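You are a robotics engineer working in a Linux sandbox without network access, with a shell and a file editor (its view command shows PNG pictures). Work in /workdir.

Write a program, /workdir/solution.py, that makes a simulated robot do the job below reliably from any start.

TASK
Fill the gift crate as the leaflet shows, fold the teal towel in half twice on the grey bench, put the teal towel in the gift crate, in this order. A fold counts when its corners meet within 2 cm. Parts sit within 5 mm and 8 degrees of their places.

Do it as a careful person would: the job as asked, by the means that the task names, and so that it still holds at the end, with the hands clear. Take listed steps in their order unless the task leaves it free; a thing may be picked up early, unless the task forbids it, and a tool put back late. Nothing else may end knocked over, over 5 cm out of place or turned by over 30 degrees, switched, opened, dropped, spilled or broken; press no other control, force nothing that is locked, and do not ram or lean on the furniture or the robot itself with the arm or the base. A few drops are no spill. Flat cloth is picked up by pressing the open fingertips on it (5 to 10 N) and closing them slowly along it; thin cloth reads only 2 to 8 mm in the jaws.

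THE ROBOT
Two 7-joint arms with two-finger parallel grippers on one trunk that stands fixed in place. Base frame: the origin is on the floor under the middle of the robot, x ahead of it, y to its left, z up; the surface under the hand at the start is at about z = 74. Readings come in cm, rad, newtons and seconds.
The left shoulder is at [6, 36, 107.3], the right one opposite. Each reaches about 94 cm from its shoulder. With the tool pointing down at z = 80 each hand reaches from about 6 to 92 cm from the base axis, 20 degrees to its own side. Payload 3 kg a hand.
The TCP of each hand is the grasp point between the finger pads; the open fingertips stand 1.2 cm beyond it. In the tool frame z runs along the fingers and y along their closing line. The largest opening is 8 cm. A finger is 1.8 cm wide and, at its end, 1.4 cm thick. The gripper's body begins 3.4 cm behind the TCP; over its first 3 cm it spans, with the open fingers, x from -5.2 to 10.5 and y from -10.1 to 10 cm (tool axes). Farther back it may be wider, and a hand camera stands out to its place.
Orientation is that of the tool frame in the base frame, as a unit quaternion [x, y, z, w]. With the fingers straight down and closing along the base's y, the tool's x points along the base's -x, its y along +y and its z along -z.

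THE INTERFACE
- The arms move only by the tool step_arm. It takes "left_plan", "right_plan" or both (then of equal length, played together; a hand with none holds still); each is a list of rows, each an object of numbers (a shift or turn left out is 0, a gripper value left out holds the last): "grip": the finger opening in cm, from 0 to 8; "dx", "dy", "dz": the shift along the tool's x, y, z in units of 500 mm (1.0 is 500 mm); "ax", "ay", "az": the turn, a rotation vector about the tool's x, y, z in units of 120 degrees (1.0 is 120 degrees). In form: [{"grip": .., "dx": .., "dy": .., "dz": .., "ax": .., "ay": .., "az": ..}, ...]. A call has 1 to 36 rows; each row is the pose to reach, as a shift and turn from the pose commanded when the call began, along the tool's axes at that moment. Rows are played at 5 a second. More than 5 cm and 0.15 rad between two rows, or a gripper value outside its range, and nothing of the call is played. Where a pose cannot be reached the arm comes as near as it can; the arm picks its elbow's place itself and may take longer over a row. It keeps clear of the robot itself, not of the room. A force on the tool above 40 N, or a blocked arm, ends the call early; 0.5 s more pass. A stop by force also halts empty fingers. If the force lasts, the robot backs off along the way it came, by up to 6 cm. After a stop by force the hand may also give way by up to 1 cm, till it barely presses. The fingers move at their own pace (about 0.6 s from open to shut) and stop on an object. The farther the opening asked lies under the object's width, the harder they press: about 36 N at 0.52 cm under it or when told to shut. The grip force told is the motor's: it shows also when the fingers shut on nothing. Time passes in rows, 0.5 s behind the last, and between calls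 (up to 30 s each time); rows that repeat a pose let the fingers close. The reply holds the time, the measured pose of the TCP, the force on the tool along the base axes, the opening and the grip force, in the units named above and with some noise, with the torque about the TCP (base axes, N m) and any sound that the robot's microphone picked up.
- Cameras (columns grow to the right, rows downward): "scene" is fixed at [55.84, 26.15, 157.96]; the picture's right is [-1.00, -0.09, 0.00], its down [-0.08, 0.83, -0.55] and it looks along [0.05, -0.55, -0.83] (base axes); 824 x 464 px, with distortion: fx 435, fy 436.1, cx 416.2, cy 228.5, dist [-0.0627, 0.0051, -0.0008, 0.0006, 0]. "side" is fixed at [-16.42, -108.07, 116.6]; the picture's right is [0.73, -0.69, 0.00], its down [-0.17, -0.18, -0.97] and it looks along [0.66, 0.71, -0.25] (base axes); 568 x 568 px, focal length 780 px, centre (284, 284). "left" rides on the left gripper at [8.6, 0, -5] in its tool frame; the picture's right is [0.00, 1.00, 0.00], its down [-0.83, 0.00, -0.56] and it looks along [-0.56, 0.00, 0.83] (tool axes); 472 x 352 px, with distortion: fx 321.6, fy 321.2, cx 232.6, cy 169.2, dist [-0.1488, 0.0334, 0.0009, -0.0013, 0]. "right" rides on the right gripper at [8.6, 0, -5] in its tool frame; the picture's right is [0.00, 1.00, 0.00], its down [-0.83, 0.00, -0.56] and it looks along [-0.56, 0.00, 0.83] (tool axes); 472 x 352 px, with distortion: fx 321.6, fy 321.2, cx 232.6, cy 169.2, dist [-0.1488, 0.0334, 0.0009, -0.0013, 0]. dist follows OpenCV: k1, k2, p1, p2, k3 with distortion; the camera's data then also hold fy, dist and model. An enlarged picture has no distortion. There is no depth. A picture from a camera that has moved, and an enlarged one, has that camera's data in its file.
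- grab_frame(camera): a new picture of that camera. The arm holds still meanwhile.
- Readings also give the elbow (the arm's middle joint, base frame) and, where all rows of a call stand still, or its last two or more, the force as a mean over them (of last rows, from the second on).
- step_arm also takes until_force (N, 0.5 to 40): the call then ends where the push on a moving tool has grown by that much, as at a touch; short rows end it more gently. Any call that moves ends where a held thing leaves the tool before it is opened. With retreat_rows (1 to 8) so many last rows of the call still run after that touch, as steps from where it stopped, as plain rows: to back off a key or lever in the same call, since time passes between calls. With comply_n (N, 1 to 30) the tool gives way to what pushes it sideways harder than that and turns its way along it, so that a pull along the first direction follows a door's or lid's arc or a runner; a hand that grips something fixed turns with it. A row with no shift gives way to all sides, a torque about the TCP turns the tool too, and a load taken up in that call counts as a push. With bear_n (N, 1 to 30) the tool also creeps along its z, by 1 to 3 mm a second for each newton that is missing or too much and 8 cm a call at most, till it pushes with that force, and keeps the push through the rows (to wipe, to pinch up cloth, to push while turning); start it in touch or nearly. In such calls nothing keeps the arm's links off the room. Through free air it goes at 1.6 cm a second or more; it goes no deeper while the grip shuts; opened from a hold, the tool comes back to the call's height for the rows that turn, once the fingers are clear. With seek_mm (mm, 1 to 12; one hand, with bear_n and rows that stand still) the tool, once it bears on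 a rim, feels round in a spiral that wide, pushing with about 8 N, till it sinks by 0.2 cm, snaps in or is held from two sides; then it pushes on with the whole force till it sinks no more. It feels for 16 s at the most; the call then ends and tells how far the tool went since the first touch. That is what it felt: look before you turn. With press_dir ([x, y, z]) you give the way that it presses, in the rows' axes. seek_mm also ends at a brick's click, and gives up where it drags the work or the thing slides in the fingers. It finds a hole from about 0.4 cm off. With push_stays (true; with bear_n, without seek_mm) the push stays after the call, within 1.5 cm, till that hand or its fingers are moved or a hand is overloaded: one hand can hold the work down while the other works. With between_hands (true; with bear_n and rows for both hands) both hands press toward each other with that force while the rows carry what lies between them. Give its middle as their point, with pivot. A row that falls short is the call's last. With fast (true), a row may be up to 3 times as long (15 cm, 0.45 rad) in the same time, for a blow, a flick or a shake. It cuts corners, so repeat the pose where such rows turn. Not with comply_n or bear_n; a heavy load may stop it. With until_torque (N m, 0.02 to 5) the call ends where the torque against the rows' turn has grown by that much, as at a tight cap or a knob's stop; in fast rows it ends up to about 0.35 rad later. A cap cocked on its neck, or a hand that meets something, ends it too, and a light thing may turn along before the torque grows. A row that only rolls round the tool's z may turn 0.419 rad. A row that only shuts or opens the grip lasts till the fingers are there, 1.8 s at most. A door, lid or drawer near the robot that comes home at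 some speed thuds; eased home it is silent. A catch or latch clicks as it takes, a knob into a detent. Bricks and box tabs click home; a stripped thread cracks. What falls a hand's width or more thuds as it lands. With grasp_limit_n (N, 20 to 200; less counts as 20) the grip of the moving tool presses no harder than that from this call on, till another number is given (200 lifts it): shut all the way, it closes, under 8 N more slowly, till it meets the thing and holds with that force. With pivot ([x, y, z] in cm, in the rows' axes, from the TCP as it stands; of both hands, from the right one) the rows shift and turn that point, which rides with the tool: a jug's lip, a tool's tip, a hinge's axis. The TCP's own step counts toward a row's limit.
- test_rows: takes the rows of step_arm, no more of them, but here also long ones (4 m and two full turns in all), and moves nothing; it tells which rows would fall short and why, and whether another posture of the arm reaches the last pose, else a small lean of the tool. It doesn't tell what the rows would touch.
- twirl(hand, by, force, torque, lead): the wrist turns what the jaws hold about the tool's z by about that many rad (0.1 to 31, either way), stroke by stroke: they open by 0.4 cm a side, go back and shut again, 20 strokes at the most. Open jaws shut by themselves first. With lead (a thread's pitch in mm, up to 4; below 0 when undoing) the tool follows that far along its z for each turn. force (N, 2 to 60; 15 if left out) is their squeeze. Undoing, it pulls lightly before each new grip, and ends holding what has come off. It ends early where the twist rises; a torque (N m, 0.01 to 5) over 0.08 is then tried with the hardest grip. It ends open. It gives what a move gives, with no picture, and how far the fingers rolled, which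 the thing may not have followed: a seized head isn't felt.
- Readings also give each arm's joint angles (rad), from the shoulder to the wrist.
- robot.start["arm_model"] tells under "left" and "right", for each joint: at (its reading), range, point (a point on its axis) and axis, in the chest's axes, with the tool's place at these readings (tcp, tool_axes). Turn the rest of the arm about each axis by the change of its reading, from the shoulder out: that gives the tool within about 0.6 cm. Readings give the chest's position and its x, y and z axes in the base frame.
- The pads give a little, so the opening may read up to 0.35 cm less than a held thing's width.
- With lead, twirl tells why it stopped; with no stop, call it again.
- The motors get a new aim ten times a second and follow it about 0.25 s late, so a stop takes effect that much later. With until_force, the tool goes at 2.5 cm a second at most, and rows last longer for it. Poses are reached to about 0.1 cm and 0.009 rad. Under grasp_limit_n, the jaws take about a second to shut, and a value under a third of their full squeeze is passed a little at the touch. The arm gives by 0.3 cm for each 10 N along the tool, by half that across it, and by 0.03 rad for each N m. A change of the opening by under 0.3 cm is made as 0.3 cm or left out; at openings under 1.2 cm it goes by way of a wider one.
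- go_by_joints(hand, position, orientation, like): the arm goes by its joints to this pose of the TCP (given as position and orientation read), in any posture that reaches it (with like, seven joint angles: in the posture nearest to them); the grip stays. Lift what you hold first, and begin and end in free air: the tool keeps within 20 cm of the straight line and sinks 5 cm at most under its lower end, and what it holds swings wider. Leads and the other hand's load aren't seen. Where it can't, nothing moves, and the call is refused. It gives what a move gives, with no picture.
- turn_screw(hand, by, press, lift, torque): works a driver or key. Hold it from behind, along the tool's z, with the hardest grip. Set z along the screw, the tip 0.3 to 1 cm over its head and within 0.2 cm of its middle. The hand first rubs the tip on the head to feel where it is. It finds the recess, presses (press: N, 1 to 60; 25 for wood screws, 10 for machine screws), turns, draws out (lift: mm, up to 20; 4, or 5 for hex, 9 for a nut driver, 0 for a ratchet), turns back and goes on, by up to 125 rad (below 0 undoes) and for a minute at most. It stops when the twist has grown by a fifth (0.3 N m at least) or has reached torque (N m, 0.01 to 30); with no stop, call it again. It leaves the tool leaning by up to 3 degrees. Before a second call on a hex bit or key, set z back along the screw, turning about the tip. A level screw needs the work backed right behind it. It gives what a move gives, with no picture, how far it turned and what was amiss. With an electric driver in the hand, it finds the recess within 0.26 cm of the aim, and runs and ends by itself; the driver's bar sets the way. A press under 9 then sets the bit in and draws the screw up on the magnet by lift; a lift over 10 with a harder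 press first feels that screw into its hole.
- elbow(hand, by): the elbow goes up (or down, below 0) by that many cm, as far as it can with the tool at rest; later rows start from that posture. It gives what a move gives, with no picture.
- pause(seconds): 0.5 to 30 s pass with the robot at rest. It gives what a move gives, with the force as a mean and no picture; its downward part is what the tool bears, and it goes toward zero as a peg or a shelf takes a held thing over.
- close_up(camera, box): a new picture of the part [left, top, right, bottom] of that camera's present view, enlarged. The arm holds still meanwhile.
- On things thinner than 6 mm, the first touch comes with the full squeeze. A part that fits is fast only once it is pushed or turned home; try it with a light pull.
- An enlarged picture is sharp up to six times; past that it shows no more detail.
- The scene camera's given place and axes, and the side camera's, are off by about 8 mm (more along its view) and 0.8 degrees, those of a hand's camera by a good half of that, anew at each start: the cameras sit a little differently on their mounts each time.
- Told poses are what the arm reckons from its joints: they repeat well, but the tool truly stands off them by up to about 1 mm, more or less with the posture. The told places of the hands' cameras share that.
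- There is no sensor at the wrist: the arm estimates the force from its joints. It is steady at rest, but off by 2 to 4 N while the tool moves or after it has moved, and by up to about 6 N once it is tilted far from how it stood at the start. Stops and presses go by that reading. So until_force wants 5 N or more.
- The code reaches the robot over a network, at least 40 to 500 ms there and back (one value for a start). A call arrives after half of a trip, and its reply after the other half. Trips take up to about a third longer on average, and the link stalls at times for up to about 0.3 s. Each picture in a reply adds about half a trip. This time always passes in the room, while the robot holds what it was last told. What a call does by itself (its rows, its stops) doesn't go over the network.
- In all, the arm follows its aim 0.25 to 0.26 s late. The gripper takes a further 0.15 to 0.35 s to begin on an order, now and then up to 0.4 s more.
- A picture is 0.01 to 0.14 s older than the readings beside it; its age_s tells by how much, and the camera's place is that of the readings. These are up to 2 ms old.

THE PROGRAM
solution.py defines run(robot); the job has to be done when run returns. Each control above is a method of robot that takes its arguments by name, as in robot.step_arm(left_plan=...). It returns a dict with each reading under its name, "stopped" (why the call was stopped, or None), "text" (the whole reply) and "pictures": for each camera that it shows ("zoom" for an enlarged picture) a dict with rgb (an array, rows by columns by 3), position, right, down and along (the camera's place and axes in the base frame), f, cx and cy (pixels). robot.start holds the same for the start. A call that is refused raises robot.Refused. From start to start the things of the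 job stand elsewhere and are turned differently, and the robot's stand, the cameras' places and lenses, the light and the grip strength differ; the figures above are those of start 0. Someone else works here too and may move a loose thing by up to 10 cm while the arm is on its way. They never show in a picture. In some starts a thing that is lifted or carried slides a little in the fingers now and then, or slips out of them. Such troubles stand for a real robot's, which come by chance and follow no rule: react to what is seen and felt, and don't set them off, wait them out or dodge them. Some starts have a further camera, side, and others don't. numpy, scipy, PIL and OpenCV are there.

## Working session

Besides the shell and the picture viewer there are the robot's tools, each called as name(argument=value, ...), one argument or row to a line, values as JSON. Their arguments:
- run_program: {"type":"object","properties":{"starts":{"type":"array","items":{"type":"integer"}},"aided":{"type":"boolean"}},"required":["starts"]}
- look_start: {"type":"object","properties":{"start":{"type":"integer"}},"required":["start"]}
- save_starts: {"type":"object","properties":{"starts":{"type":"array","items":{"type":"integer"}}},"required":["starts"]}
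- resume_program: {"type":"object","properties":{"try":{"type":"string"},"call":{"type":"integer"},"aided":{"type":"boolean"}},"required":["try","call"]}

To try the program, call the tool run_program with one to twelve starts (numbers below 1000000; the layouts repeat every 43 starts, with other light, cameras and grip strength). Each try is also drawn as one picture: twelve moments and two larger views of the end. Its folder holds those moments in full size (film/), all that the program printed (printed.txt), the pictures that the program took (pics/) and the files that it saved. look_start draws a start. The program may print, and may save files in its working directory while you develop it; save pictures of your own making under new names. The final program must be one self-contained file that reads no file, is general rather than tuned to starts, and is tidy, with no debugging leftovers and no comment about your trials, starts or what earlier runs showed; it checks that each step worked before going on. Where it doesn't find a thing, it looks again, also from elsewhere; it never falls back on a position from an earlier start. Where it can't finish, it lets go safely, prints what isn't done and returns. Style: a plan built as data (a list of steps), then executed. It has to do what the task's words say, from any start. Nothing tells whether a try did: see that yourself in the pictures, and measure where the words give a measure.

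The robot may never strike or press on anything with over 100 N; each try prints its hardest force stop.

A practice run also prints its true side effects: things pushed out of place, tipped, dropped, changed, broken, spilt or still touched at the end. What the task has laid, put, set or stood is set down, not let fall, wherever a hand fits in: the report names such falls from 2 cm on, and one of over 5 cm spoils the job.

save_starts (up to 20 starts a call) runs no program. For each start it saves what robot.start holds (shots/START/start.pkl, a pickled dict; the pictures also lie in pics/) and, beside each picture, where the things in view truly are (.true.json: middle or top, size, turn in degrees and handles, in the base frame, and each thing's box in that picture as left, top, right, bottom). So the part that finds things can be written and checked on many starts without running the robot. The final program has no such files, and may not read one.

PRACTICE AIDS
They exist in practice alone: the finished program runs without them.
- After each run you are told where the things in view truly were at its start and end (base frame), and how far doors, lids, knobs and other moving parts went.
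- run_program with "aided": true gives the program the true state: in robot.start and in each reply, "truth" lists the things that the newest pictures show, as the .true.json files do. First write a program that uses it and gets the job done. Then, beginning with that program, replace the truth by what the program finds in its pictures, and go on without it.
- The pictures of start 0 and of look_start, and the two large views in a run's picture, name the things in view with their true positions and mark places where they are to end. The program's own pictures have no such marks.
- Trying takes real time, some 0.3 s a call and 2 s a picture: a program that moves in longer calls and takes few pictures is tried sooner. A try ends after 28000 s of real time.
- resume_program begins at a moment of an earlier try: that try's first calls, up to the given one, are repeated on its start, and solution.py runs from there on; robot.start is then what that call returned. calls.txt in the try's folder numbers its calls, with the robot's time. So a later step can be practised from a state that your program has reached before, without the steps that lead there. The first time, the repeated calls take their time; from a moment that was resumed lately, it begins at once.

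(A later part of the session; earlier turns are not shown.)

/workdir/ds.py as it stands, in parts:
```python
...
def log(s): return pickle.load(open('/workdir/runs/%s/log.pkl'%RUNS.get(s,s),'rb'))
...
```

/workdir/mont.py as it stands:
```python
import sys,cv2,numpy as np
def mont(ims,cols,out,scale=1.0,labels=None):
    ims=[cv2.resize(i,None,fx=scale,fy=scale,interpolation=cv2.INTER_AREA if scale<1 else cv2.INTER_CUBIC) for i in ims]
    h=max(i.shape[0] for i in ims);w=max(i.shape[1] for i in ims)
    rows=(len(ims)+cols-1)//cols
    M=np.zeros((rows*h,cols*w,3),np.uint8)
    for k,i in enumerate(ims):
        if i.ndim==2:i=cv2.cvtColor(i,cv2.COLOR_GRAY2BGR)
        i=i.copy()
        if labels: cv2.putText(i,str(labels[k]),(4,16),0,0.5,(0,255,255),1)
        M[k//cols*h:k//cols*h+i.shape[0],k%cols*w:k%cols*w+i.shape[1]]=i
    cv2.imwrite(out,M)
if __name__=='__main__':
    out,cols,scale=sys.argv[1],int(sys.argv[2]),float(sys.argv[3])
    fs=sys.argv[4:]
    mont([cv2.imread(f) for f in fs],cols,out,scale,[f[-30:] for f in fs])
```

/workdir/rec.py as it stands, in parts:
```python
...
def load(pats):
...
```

```bash
cd /workdir && cat src/h_towel.py src/i_fold.py src/z_run.py
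```

```text
# ---------------------------------------------------------------- spreading the towel

DEEP_FLAP = 4.5                             # what is taken of an edge that does not lie flat
INSET = 2.2                                 # the hands take an edge this far from its ends
# Laying out: how far the fingertips have gone along, their height, and how much of the run-up is left.
LAY_PATH = ((0.0, 33.0, 1.0), (0.0, 26.5, 1.0), (4.5, 21.0, 0.4), (13.5, 12.0, 0.15), (21.5, 4.5, 0.0), (26.2, 1.2, 0.0))
RUN_UPS = (6.0, 1.0)
# A two-handed lift lays the towel along the site (way 1) or against it; sense -1 turns the held edge backward.
Lay = namedtuple("Lay", "way sense run_up")


class Motion(namedtuple("Motion", "pivot turn goal")):
    """Turns things on the bench about the pivot, and takes that to the goal."""

    def of(self, points):
        return (points - self.pivot) @ about("z", self.turn)[:2, :2].T + self.goal


class Spoiled(Exception):
    """The towel does not lie as the step needs it."""


def lay_stops(site, lay, span=None):
    """Stops that lay the hanging towel on the site, for two hands so far apart or for one."""
    out = yaw_of(site) + 180 * (lay.way < 0)

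    def stops(y):
        return [Stop(apply(site, (lay.way * (run - share * lay.run_up - 14.6), y, z)), out, LAND if z < 5 else AIR,
                     lay.sense * lay.way) for run, z, share in LAY_PATH]

    return {hand: stops(sign * span / 2) for hand, sign in SIGN.items()} if span else stops(0.0)


def prepare_bench(world):
    """Makes both cameras ready and chooses where the towel is to lie."""
    helper = other(world.packer)
    world.park(world.packer)
    world.calibrate(helper)
    views = [see_towel(world)[1], *world.look_around("left", apply(world.bench(), (-16, 30, 0)), 40, (-40, 40))]
    world.front = find_front(world, views)
    square = np.array([(x, y, 0) for x, y in product((-15, 15), repeat=2)])
    sites = []
    for turn, depth, aside in product((0, -30, 30, -60, 60, -90, 90), (3, 5, 8, 12, 17), (16, 19, 22, 25, 28)):
        corners = square @ about("z", turn).T
        site = world.front @ standing((depth - corners[:, 0].min(), aside - corners[:, 1].min()), 0, turn)
        cost = abs(turn) / 30 + max(8 - depth, 0) / 4 + depth / 40 + abs(aside - 25) / 4
        if cost < min((cost for cost, _ in sites), default=np.inf) and on_free_bench(world, apply(site, 1.05 * square), 1):
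            ways = [lay_stops(site, Lay(way, 1, 1.0), SIDE - 2 * INSET) for way in (-1, 1)]
            taking = {hand: [stops[-1]._replace(leeway=TAKE)] for hand, stops in ways[0].items()}
            costs = [min(plan_strokes(None, stops)[0], 12) for stops in (taking, *ways)]
            sites.append((cost + costs[0] + min(costs[1:]) + 0.3 * max(costs[1:]), site))
    world.site = min(sites, key=lambda option: option[0])[1]


def pairs_of(outline, last_hold, in_vain):
    """Pairs of the outline's tips: how well worth lifting, whether they seem to span an edge, and the two.

    What has hung lowest, or sticks out farthest, is likely to be one of the towel's own corners.
    """
    pairs, tips = [], outline.tips()
    origin = outline.points.mean(0) if last_hold is None else last_hold.mean(0)
    corner = max((tip for tip, _ in tips), key=lambda tip: length(tip - origin), default=None)
    for (a, angle_a), (b, angle_b) in permutations(tips, 2):
        span, out = length(b - a), normal_of(unit(b - a))
        bulge, depth = ((outline.points - a) @ out).max(), ((a - outline.points) @ out).max()
        if span < 18.5 or bulge > depth + 4 or (span > SIDE + 6 and outline.area > 600):
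            continue
        square = sum(np.clip(1.3 - abs(angle - 90) / 30, 0, 1) for angle in (angle_a, angle_b))
        edge = square * np.clip(1.5 - bulge / 2, 0, 1) * np.clip(1.3 - abs(span - SIDE) / 5, 0, 1)
        again = last_hold is not None and max(np.linalg.norm(last_hold - tip, axis=1).min() for tip in (a, b)) < 8
        worth = 4 * edge * (0.4 if again else 1) + min(span, SIDE) / 2.5 + (360 - angle_a - angle_b) / 60
        worth += 3 * (corner is a or corner is b) * (outline.area < 600) - (4 + 2 * in_vain) * again
        pairs.append((worth, edge > 0.9, a, b))
    return sorted(pairs, key=lambda pair: -pair[0])


def lift_options(world, outline, pairs, deep):
    """The ways to lift the towel by two places and lay it on the site."""
    for worth, is_edge, a, b in pairs:
        along, flap = unit(b - a), FLAP[1] if is_edge and not deep else DEEP_FLAP
        pins = [outline.pin(point, normal_of(along), flap) for point in (a + INSET * along, b - INSET * along)]
        out, middle = bearing(normal_of(along)), np.mean(pins, axis=0)
        for lay in map(Lay._make, product((1, -1), (1, -1), RUN_UPS)):
            turn = wrap(yaw_of(world.site) + 180 * (lay.sense < 0) - out)
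            if abs(turn) > 125:
                continue
            stops = lay_stops(world.site, lay, length(pins[1] - pins[0]))
            for hand, pin in zip(HANDS, pins[::-lay.sense]):
                raised = 0.6 * middle + 0.4 * outline.middle + about("z", turn / 3)[:2, :2] @ (pin - middle)
                stops[hand][:0] = [Stop(lifted(pin, 0.6), out, TAKE), Stop(lifted(pin, 5), out, AIR),
                                   Stop(lifted(raised, 27), out + turn / 3, AIR)]
            slack = (RUN_UPS[0] - lay.run_up) * (0.4 if is_edge else 0.05)
            yield Option(abs(turn) / 90 + (0.5 if is_edge else 2.5) * (lay.way > 0) + slack - worth, stops, lay)


def stretch(arms, nips):
    """Moves the hands apart until the towel is taut; returns their distance, or None if one lets go."""
    along, start = unit(nips["left"].tip - nips["right"].tip), length(nips["left"].tip - nips["right"].tip)

    def pull_at(span):
        arms.play({hand: [(nip.moved(along * SIGN[hand] * (span - start) / 2).pose(), None)] * 3
                   for hand, nip in nips.items()})
        return (arms.force("right") - arms.force("left")) @ along / 2

    span = start - 2.4 * (start > 23)
    pull_at(span)
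    span += 1.2
    slack, pull = pull_at(span), 0.0
    while pull < 2.5 and span < 35 and holding(arms, HANDS):
        span += 1.2
        pull = pull_at(span) - slack
    return span - pull / 3.5 if holding(arms, HANDS) else None


def lift_and_lay(world, relief, lift):
    """Returns where the fingertips let go, or None."""
    arms, first, span = world.arms, at_stop(lift.strokes, 0), None
    if not hover(world, first):
        return None
    if not pinch(arms, first, 1, 1.2):
        release(arms, first)
        return None
    if carry(arms, {hand: nips[1:4] for hand, nips in lift.strokes.items()}, 3.0):
        span = stretch(arms, at_stop(lift.strokes, 3))
    if span:
        _, laying = plan_strokes(relief, lay_stops(world.site, lift.details, span), 1, [nip.side for nip in first.values()])
        laying = laying or {hand: nips[3:] for hand, nips in lift.strokes.items()}
        if carry(arms, laying, 2.0):
            release(arms, at_stop(laying, -1))
            world.towel_spot = world.site[:2, 3]
            return np.array([nips[-1].tip[:2] for nips in laying.values()])
    put_down(world, HANDS)
    return None


def inner_points(outline):
    """The place deepest inside the outline, then places just inside its tips."""
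    ring = outline.points.astype(np.float32)
    grid = [outline.middle + step for step in product(range(-9, 10), repeat=2)]
    deepest = max(grid, key=lambda point: cv2.pointPolygonTest(ring, tuple(point), True))
    return [deepest] + [tip + 3 * unit(deepest - tip) for tip, _ in sorted(outline.tips(), key=lambda tip: tip[1])]


def hang_and_lay(world, relief, outline, attempt):
    """Lifts the towel with one hand until it falls open, and lays it down along the site."""
    for point in np.roll(inner_points(outline), -attempt, axis=0):
        top, options = 1.0 if relief.gaps(lifted(point, 0), 2) > -0.1 else CRATE_TOP, []
        for hand, out, way in product(HANDS, range(0, 360, 45), (1, -1)):
            pin, sense = point - heading(out) * SWEEP / 2, 1 if abs(wrap(out - yaw_of(world.site))) <= 90 else -1
            options.append(Option(0.0, {hand: [Stop(lifted(pin, top), out, TAKE), Stop(lifted(pin, 38), out, AIR),
                                               *lay_stops(world.site, Lay(way, sense, RUN_UPS[1]))]}))
        chosen = choose(world, relief, options)
        if chosen and hover(world, at_stop(chosen.strokes, 0)):
            onward = {hand: nips[1:] for hand, nips in chosen.strokes.items()}
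            if pinch(world.arms, at_stop(chosen.strokes, 0), 1, 2.0) and carry(world.arms, onward):
                release(world.arms, at_stop(chosen.strokes, -1))
                world.towel_spot = world.site[:2, 3]
            else:
                put_down(world, chosen.strokes)
            return
    raise Failed("the towel cannot be taken where it lies")


def shove_options(world, outline, motion, cost=0.0):
    """The ways to move the towel as it lies, under the open fingertips; it turns well clear of the crate."""
    spot = inner_points(outline)[0]
    radius = np.linalg.norm(outline.points - spot, axis=1).max()
    room = apply(invert(world.front), lifted(motion.of(spot), 0))[:2] - radius - (-3, 11)
    turning = motion.of(spot) - world.front[:2, :2] @ np.minimum(room, 0)
    course = list(zip((spot, turning, turning, turning, motion.of(spot)), np.array((0, 0, 0.5, 1, 1)) * motion.turn))
    for hand, out in product(HANDS, range(0, 180, 45)) if on_free_bench(world, [spot, motion.of(spot)]) else ():
        yield Option(cost, {hand: [Stop(lifted(place - heading(out + turn) * SWEEP / 2, 0.6), out + turn, PUSH)
                                   for place, turn in course]}, motion)


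def shove(world, option):
    """Returns how far the hand has turned the towel."""
    arms, ((hand, nips),), turned = world.arms, option.strokes.items(), 0.0
    if hover(world, {hand: nips[0]}):
        come_down(arms, {hand: nips[0].pose(SWEEP)}, 2.0)
        for nip in nips[1:]:
            start = arms.pose(hand)
            path = arms.paths({hand: [at_height(nip.pose(SWEEP), start[2, 3])]}, shift=1.5)[hand]
            stopped = arms.play({hand: [(start, None)] * 4 + path}, bear_n=7)
            turned += wrap(bearing(arms.pose(hand)[:2, 1]) - bearing(start[:2, 1]))
            if stopped:
                break
        world.towel_spot = arms.pose(hand)[:2, 3]
        arms.move(hand, shifted(arms.pose(hand), UP * HOVER))
    return turned


def to_front(world, a, b):
    """The motion that brings the line from a to b to the site's front."""
    turn = wrap(yaw_of(world.site) + 180 - bearing(normal_of(b - a)))
    return Motion((a + b) / 2, turn, apply(world.site, (-14.0, 0, 0))[:2])


def spread_towel(world):
    """Lifts the towel by two places and lays it out, again and again, until it lies flat and can be folded."""
    last_hold, widest, in_vain, shoved = None, 0.0, 0, False
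    for attempt in range(24):
        (outline, _), relief = see_towel(world), Relief(world, None, 12)
        flat = outline.is_neat(1)
        if flat and on_free_bench(world, outline.corners, 0.5) and choose(
                world, relief, fold_options(world, outline.corners, 1, None)):
            return
        if not shoved:
            widest, in_vain = max(widest, outline.area), 0 if outline.area > widest + 40 else in_vain + 1
        pairs = pairs_of(outline, last_hold, in_vain)
        options = list(lift_options(world, outline, pairs[:8], last_hold is None and not flat))
        for worth, _, a, b in () if shoved else pairs[:3]:
            motion = to_front(world, a, b)
            options += shove_options(world, outline, motion, abs(motion.turn) / 180 - worth + 4)
        chosen = choose(world, relief, options) if in_vain <= 5 else None
        shoved = chosen is not None and isinstance(chosen.details, Motion)
        if shoved:
            shove(world, chosen)
            last_hold = None if last_hold is None else chosen.details.of(last_hold)
        elif chosen:
            last_hold = lift_and_lay(world, relief, chosen)
        else:
            hang_and_lay(world, relief, outline, attempt)
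            last_hold, widest = None, 0.0
    raise Failed("the towel does not come flat")


# ---------------------------------------------------------------- folding the towel and putting it away

# Folding: the share of the way across, and the height of the fingertips.
FOLD_PATH = ((0.0, 2.8), (0.15, 6.8), (0.5, 12.0), (0.8, 8.0))
BEYOND = {1: 0.75, 2: 1.1}                   # layers: how much farther than the mirror image the fingers go
SKEW = 0.7                                  # the second fold pushes its inner layer out, so the first sets it back
OFF_CENTRE = 1.0                            # several layers are held this much nearer to their loose corners
# Drawing the folded towel over the crate's wall: how far the fingertips are short of their last place, and their height.
STOW_PATH = ((22.0, 3.5), (18.0, 8.0), (11.0, 8.0), (6.0, 7.2), (2.5, 4.8), (0.0, 2.2))
# A hand takes an edge so far aside of the point that lies at this share of its length.
Hold = namedtuple("Hold", "share aside")


def see_sheet(world, layers, floor=0.0):
    """The towel's outline with its corners set exactly, if it lies as a neat rectangle of so many layers."""
    outline, view = see_towel(world, layers, floor)
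    if not outline.is_neat(layers):
        raise Spoiled(f"the towel does not lie neatly in {layers} layers")
    seen = [seen_corner(view, outline.corners, k, layers, floor) for k in range(4)]
    outline.corners = np.array([rough if corner is None else corner for rough, corner in zip(outline.corners, seen)])
    return outline


def outward(corners, k):
    """The outward direction of the side that begins at this corner."""
    return normal_of(unit(corners[(k + 1) % 4] - corners[k % 4]))


def on_free_bench(world, points, margin=2.5):
    x, y, _ = apply(invert(world.front), [lifted(point, 0) for point in points]).T
    return x.min() > margin and y.min() > 13.5 and y.max() < 62


def fold_stops(corners, k, hold, layers, drag):
    """The stops that take this side to the opposite one, after pulling the towel some way along."""
    out, far = outward(corners, k), outward(corners, k + 2)
    taken, met = (1 - hold.share) * corners[[k, k - 1]] + hold.share * corners[[k - 3, k - 2]]
    pin = taken - FLAP[layers] * out - hold.aside * normal_of(out)
    landing = met + (BEYOND[layers] - FLAP[layers]) * far + hold.aside * normal_of(far) + drag * out
    start = pin + drag * out
    stops = [Stop(lifted(pin, 0.4 * layers), bearing(out), TAKE), Stop(lifted(pin, 2.0), bearing(out), SET)]
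    stops += [Stop(lifted(start + (landing - start) * share, z), bearing(out), SWING) for share, z in FOLD_PATH]
    return stops + [Stop(lifted(landing + back * out, 0.8 + 0.8 * layers + z), bearing(far), LAND, -1)
                    for back, z in ((1.2, 2.2), (0.0, 0.0))]


def fold_holds(world, corners, layers, open_side):
    """The sides that can be folded over, with the hands' holds."""
    for k in range(4):
        along = -normal_of(outward(corners, k))
        if layers == 1:
            for way in (1, -1):
                if way * along @ world.site[:2, 1] < 0.6:
                    yield k, dict(zip(HANDS, [Hold(0, INSET), Hold(1, -INSET)][::way]))
        elif abs(along @ open_side) > 0.7 and (world.skew is None or outward(corners, k) @ world.skew < 0):
            for hand in HANDS:
                yield k, {hand: Hold(0.5, OFF_CENTRE * np.sign(along @ open_side))}


def fold_options(world, corners, layers, open_side):
    """The ways to fold the towel, each with its corners afterwards and the direction of its open side."""
    for (k, holds), drag in product(fold_holds(world, corners, layers, open_side), (0, 4, 8, 12)):
        out = outward(corners, k)
        folded = corners + drag * out
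        for near, far in ((k, k - 1), ((k + 1) % 4, (k + 2) % 4)):
            folded[near] = (folded[near] + folded[far]) / 2
        if not on_free_bench(world, folded):
            continue
        cost = drag / 3 + (1 + out @ world.site[:2, 0] if layers == 1 else (1 + out @ world.front[:2, 1]) / 2)
        stops = {hand: fold_stops(corners, k, hold, layers, drag) for hand, hold in holds.items()}
        yield Option(cost, stops, (folded, outward(corners, k + 2)))


def sight_edge(views, stops, edge, layers):
    """How the hands must shift for the towel's edge to be so far beyond their stops, or None if it is not near."""
    shifts = {}
    for hand, stop in stops.items():
        out = heading(stop.out)
        spot = stop.tip[:2] + edge * out
        shift = edge_shift(views, spot - 2 * normal_of(out), spot + 2 * normal_of(out), out, layers, 0.0)
        if shift is None:
            return None
        shifts[hand] = shift * out
    return shifts


def sight_drift(views, corners, far, layers):
    """How far the towel's far end is seen to have drifted sideways from these corners."""
    drifts = []
    for corner in sorted(corners, key=lambda corner: -corner @ far)[:2]:
        out = normal_of(far) * np.sign((corner - corners.mean(0)) @ normal_of(far))
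        shift = edge_shift(views, corner - 1.5 * far, corner - 5 * far, out, layers, 0.0)
        drifts += [shift * out] if shift is not None and abs(shift) < 1.5 else []
    return np.mean(drifts, axis=0) if drifts else np.zeros(2)


def take_edge(world, option, layers):
    """Pinches all layers at the option's first stops; returns its strokes, shifted to where the edge was, or None."""
    arms = world.arms
    if not hover(world, at_stop(option.strokes, 0)):
        return None
    shifts = sight_edge([world.look(hand) for hand in option.stops], at_stop(option.stops, 0), FLAP[layers], layers)
    if not shifts:
        return None
    strokes = {hand: [nip.moved(shifts[hand]) for nip in nips] for hand, nips in option.strokes.items()}
    nips = at_stop(strokes, 0)
    if pinch(arms, nips, layers):
        return strokes
    release(arms, nips)
    return None


def skews_for(world, relief, fold):
    """How each hand sets the top layer askew in the first fold, to suit the easiest second fold."""
    (folded, far), world.skew = fold.details, None
    across = normal_of(far)
    longer = folded + 1.5 * np.outer(np.sign((folded - folded.mean(0)) @ across), across)
    second = choose(world, relief, fold_options(world, longer, 2, far), 2, False)
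    world.skew = SKEW * (second.details[1] if second else across)
    return {hand: world.skew + SKEW / 2 * far * np.sign((stops[-1].tip[:2] - folded.mean(0)) @ world.skew)
            for hand, stops in fold.stops.items()}


def fold_towel(world, layers):
    """Folds the towel, which lies in so many layers, in half."""
    arms = world.arms
    for _ in range(4):
        corners, relief = see_sheet(world, layers).corners, Relief(world, None, 12)
        fold = choose(world, relief, fold_options(world, corners, layers, world.open_sides.get(1)), layers)
        if fold is None:
            raise Spoiled("the towel cannot be folded where it lies")
        skews = skews_for(world, relief, fold) if layers == 1 else dict.fromkeys(HANDS, np.zeros(2))
        strokes = take_edge(world, fold, layers)
        if strokes is None:
            continue
        swing = {hand: nips[1:4] + [nip.moved(share * skews[hand]) for nip, (share, _) in zip(nips[4:], FOLD_PATH[2:])]
                 for hand, nips in strokes.items()}
        if carry(arms, swing, 2.0):
            views = [world.look(hand) for hand in strokes]
            shifts = sight_edge(views, at_stop(fold.stops, -1), FLAP[layers] - BEYOND[layers], layers)
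            drift = sight_drift(views, *fold.details, layers)
            landing = {hand: [nip.moved(skews[hand] + drift + (shifts[hand] if shifts else 0)) for nip in nips[-2:]]
                       for hand, nips in (fold.strokes if shifts else strokes).items()}
            if carry(arms, landing, 1.5):
                release(arms, at_stop(landing, -1))
                world.towel_spot, world.open_sides[layers] = fold.details[0].mean(0), fold.details[1]
                return
        put_down(world, strokes)
    raise Spoiled("the towel's edge cannot be taken")


def stow_options(world, outline, attempt):
    """The ways to draw the folded towel into its bay by its spine, or else to push it to the crate's side."""
    corners, centre = outline.corners, outline.corners.mean(0)
    k = min(range(4), key=lambda k: outward(corners, k) @ world.open_sides[2])
    out = outward(corners, k)
    aside = OFF_CENTRE * np.sign(world.open_sides[1] @ normal_of(out)) * normal_of(out)
    pin = (corners[k] + corners[(k + 1) % 4]) / 2 - FLAP[4] * out + aside
    way = yaw_of(world.crate.pose) + (90 if world.crate.pose[:2, 0] @ world.front[:2, 0] < 0 else -90)
    bay, turn = apply(world.crate.pose, (*BAY.mean(0), 0))[:2] - 0.4 * heading(way), wrap(way - bearing(out))
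    last = Motion(centre, turn, bay).of(pin)
    stops = [Stop(lifted(pin, 1.5), bearing(out), TAKE), Stop(lifted(pin, 3.5), bearing(out), SET)]
    stops += [Stop(lifted(last - back * heading(way), CRATE_FLOOR + z), way, SWING if back else SET) for back, z in STOW_PATH]
    if abs(turn) < 40:
        yield from (Option(0.0, {hand: stops}) for hand in HANDS)
    yield from shove_options(world, outline, Motion(centre, turn, bay - 29 * heading(way)), 2.5 * attempt)


def stow_towel(world):
    """Carries the folded towel into the crate."""
    arms = world.arms
    world.park(other(world.packer))
    world.relocate_crate(world.packer)
    for attempt in range(1, 7):
        stowing = choose(world, Relief(world, None, 12), stow_options(world, see_sheet(world, 4), attempt), 4)
        if stowing is None:
            raise Spoiled("the folded towel cannot be taken where it lies")
        if isinstance(stowing.details, Motion):
            turning = about("z", shove(world, stowing))[:2, :2]
            world.open_sides = {fold: turning @ side for fold, side in world.open_sides.items()}
            continue
        strokes = take_edge(world, stowing, 4)
        if strokes is None:
            continue
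        (hand, raising), (_, lowering) = *strokes.items(), *stowing.strokes.items()
        if not (carry(arms, {hand: raising[1:2] + lowering[2:3]}, 1.5) and carry(arms, {hand: lowering[3:]}, 1.3)):
            put_down(world, [hand])
            raise Spoiled("the towel slipped on the way")
        release(arms, {hand: lowering[-1]}, FLAP[4])
        world.towel_spot = apply(world.crate.pose, (*BAY.mean(0), 0))[:2]
        return
    raise Spoiled("the folded towel cannot be taken")


def check_towel(world):
    corners = see_sheet(world, 4, CRATE_FLOOR).corners
    inside = apply(invert(world.crate.pose), [lifted(corner, 0) for corner in corners])[:, :2]
    if (inside < BAY[0] - 0.5).any() or (inside > BAY[1] + 0.5).any():
        raise Spoiled("the towel does not lie inside the crate")


# ---------------------------------------------------------------- the plan

Step = namedtuple("Step", "goal action arguments", defaults=[()])
SPREAD = Step("spread the towel", spread_towel)
PLAN = [
    Step("find the things", World.survey),
    *(Step(f"put the {name} in its place", pack, (name,)) for name in PARTS),
    Step("check the filled crate", check_packing),
    Step("choose a place for folding", prepare_bench),
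    SPREAD,
    Step("fold the towel in half", fold_towel, (1,)),
    Step("fold it in half again", fold_towel, (2,)),
    Step("put the towel in the crate", stow_towel),
    Step("check the towel in the crate", check_towel),
]
FRESH_STARTS = 4


def run(robot):
    world, number, restarts = World(Arms(robot)), 0, 0
    while number < len(PLAN):
        try:
            PLAN[number].action(world, *PLAN[number].arguments)
            number += 1
        except (Spoiled, Failed, robot.Refused) as trouble:
            if not isinstance(trouble, Spoiled) or restarts == FRESH_STARTS:
                print(f"Stopped: {trouble}. Not done: " + "; ".join(step.goal for step in PLAN[number:]))
                break
            number, restarts = PLAN.index(SPREAD), restarts + 1
    for hand in HANDS:
        world.park(hand)
```

```bash
cd /workdir; cat tt.sh mk.sh; cat lv.py
```

```text
#!/bin/bash
# tt.sh RUN : compact towel traces
for d in /workdir/runs/$1*; do echo "== $(basename $d)"; grep -v -e 'stock' -e RELOC -e 'sheet err' -e '^.*end$' -e "SHORT \[\]" $d/trace.txt | cut -d' ' -f2- | sed -e 's/see L/L/; s/area //; s/ gap.*LOG /#/; s/RESULT //' -e "s/[][(),']//g; s/left/l/g; s/right/r/g; s/  */ /g" | grep -e "${2:-.}" | cut -c1-${3:-95} | tr '\n' ';' | cut -c1-${4:-1500}; echo; done
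#!/bin/bash
# mk.sh LINES start...
n=$1; shift
for s in "$@"; do (mkdir -p /tmp/m$s/v; cd /tmp/m$s; OMP_NUM_THREADS=1 timeout 550 python /workdir/mock.py $s 2>&1 | grep -v cloth | tail -n 3 | cut -c1-200; grep -v -e 'sheet err' -e RESULT -e stock -e sight trace.txt | cut -d' ' -f2- | sed 's/open.*//' | cut -c1-130 | head -$n )  > /tmp/m$s.out & done; wait
for s in "$@"; do echo == $s; cat /tmp/m$s.out; done
import pickle,cv2,sys,glob
from mont import mont
# lv.py RUN cols scale idx...
L=pickle.load(open(glob.glob('/workdir/runs/'+sys.argv[1]+'*')[0]+'/log.pkl','rb'))
idx=[i for a in sys.argv[4:] for i in (eval('list(range(len(L)))[%s]'%a) if ':' in a else [int(a)])]
mont([L[i]['pic']['rgb'][...,::-1].copy() for i in idx],int(sys.argv[2]),'/workdir/v/a.png',float(sys.argv[3]),idx)
```

```bash
cd /workdir && cat mont.py ds.py | head -80; cat > zv.py <<'E'
import pickle,glob,sys,cv2,numpy as np
from mont import mont
def zooms(run):
    out=[]
    for d in sorted(glob.glob('/workdir/runs/'+run+'*')):
        L=pickle.load(open(d+'/log.pkl','rb'))
        for i,e in enumerate(L):
            if 'zoom' in e: out.append((d.split('start')[-1],i,e))
    return out
def proj(z,P):
    d=np.array(P)-z['position']; R=np.array([z['right'],z['down'],z['along']]); q=d@R.T
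    return np.c_[z['cx']+z['f']*q[:,0]/q[:,2],z['cy']+z['f']*q[:,1]/q[:,2]]
if __name__=='__main__':
    Z=zooms(sys.argv[1]); name=sys.argv[2]; crate=int(sys.argv[3]); ims=[];lab=[]
    for s,i,e in Z:
        if e['name']!=name or bool(e['floor'])!=bool(crate): continue
        z=e['zoom']; im=z['rgb'][...,::-1].copy(); C=np.array(e['T']['teal towel']['own_corners'])[e['L']]
        im=np.clip(im*(150/np.percentile(im[...,1],80)),0,255).astype(np.uint8)
        for k,p in enumerate(proj(z,C)): cv2.circle(im,tuple(int(x) for x in p),4,[(0,0,255),(0,200,255),(255,0,255),(255,255,255)][k],-1)
        ims.append(im); lab.append('%s/%d h%.1f'%(s,i,np.linalg.norm((C[:,None]-C)[...,:2],axis=2).max()))
    print(ims[0].shape,len(ims))
    mont(ims[:16],4,'/workdir/v/a.png',float(sys.argv[4]),lab[:16])
E
python zv.py 071 top 1 .5
```

```text
import sys,cv2,numpy as np
def mont(ims,cols,out,scale=1.0,labels=None):
    ims=[cv2.resize(i,None,fx=scale,fy=scale,interpolation=cv2.INTER_AREA if scale<1 else cv2.INTER_CUBIC) for i in ims]
    h=max(i.shape[0] for i in ims);w=max(i.shape[1] for i in ims)
    rows=(len(ims)+cols-1)//cols
    M=np.zeros((rows*h,cols*w,3),np.uint8)
    for k,i in enumerate(ims):
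        if i.ndim==2:i=cv2.cvtColor(i,cv2.COLOR_GRAY2BGR)
        i=i.copy()
        if labels: cv2.putText(i,str(labels[k]),(4,16),0,0.5,(0,255,255),1)
        M[k//cols*h:k//cols*h+i.shape[0],k%cols*w:k%cols*w+i.shape[1]]=i
    cv2.imwrite(out,M)
if __name__=='__main__':
    out,cols,scale=sys.argv[1],int(sys.argv[2]),float(sys.argv[3])
    fs=sys.argv[4:]
    mont([cv2.imread(f) for f in fs],cols,out,scale,[f[-30:] for f in fs])
import pickle,glob,numpy as np,cv2,sys
from mont import mont
RUNS={3:'025_start3',17:'025_start17',**{s:'026_start%d'%s for s in (0,11,18,23,29,33,36,42)}}
def log(s): return pickle.load(open('/workdir/runs/%s/log.pkl'%RUNS.get(s,s),'rb'))
def bgr(e): return np.ascontiguousarray(e['pic']['rgb'][...,::-1])
import importlib,solution as S
from solution import *
NAMES={'gift card':'gift card','hand cream jar':'hand cream jar','lotion bottle':'small lotion bottle','body wash bottle':'small body wash bottle','shampoo bottle':'small shampoo bottle','nail brush carton':'nail brush carton','scent roller':'scent roller','lip balm':'lip balm','soap carton':'guest soap carton','gift crate':'gift crate','holder':'toiletries holder'}
def true_bodies(T):
    out={}
    for b in [*[Body(n,p.solids) for n,p in PARTS.items()],make_crate(),make_holder()]:
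        t=T.get(NAMES[b.name])
        if t and t['tilt']<3: b.pose=standing(t['centre'],t['foot_top_z'][0],t['yaw']+90); out[b.name]=b
    return out
def views(L):
    cams={h:Camera() for h in HANDS}
    for e in L:
        if e['cam'] in HANDS: e['view']=View(e['pic'],cams[e['cam']],e['tool'],e['w'])
    return cams
def draw(v,bodies,match=0,sc=2,others=None):
    im=cv2.resize(np.ascontiguousarray(v.picture['rgb'][...,::-1]),None,fx=sc,fy=sc,interpolation=cv2.INTER_CUBIC)
    for b in bodies:
        O=[o for o in (others or bodies) if o.name!=b.name]
        if match:
            P,sl,mi,w=match_edges(v,b,O,match)
            if not len(P): continue
            Q=v.project(P+sl*(mi/(sl**2).sum(1))[:,None])
            for q,ww in zip(Q,w): cv2.circle(im,tuple(np.round(((q+.5)*sc-.5)*8).astype(int)),8,(0,255,0) if ww>.15 else (0,0,255),-1,cv2.LINE_AA,3)
        else: P=visible_edges(v,b,O)[0]
        for q in v.project(P): cv2.circle(im,tuple(np.round(((q+.5)*sc-.5)*8).astype(int)),7,(255,255,0),-1,cv2.LINE_AA,3)
    return im
(351, 472, 3) 12
```

View /workdir/v/a.png

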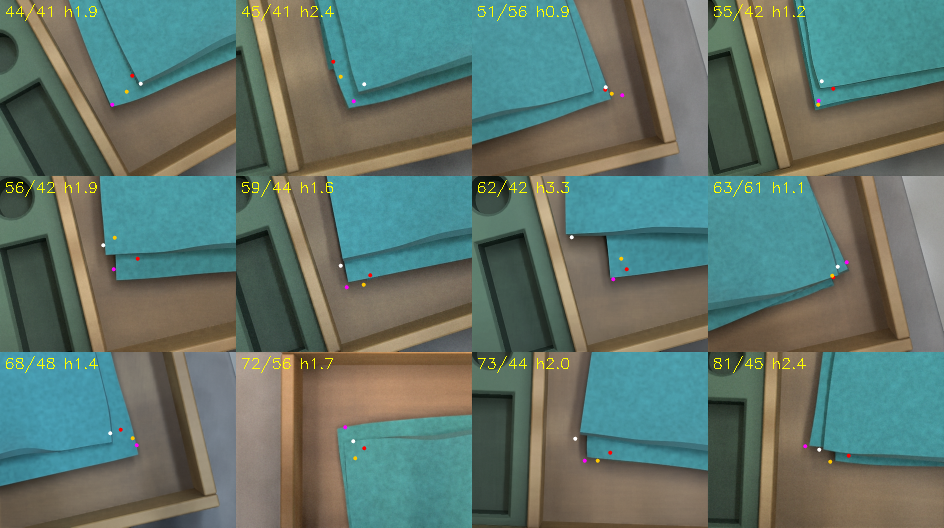

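```bash
cd /workdir && python zv.py 071 low 0 .62 && cp v/a.png v/b.png && python zv.py 071 low 1 .62
```

```text
(351, 472, 3) 13
(351, 472, 3) 12
```

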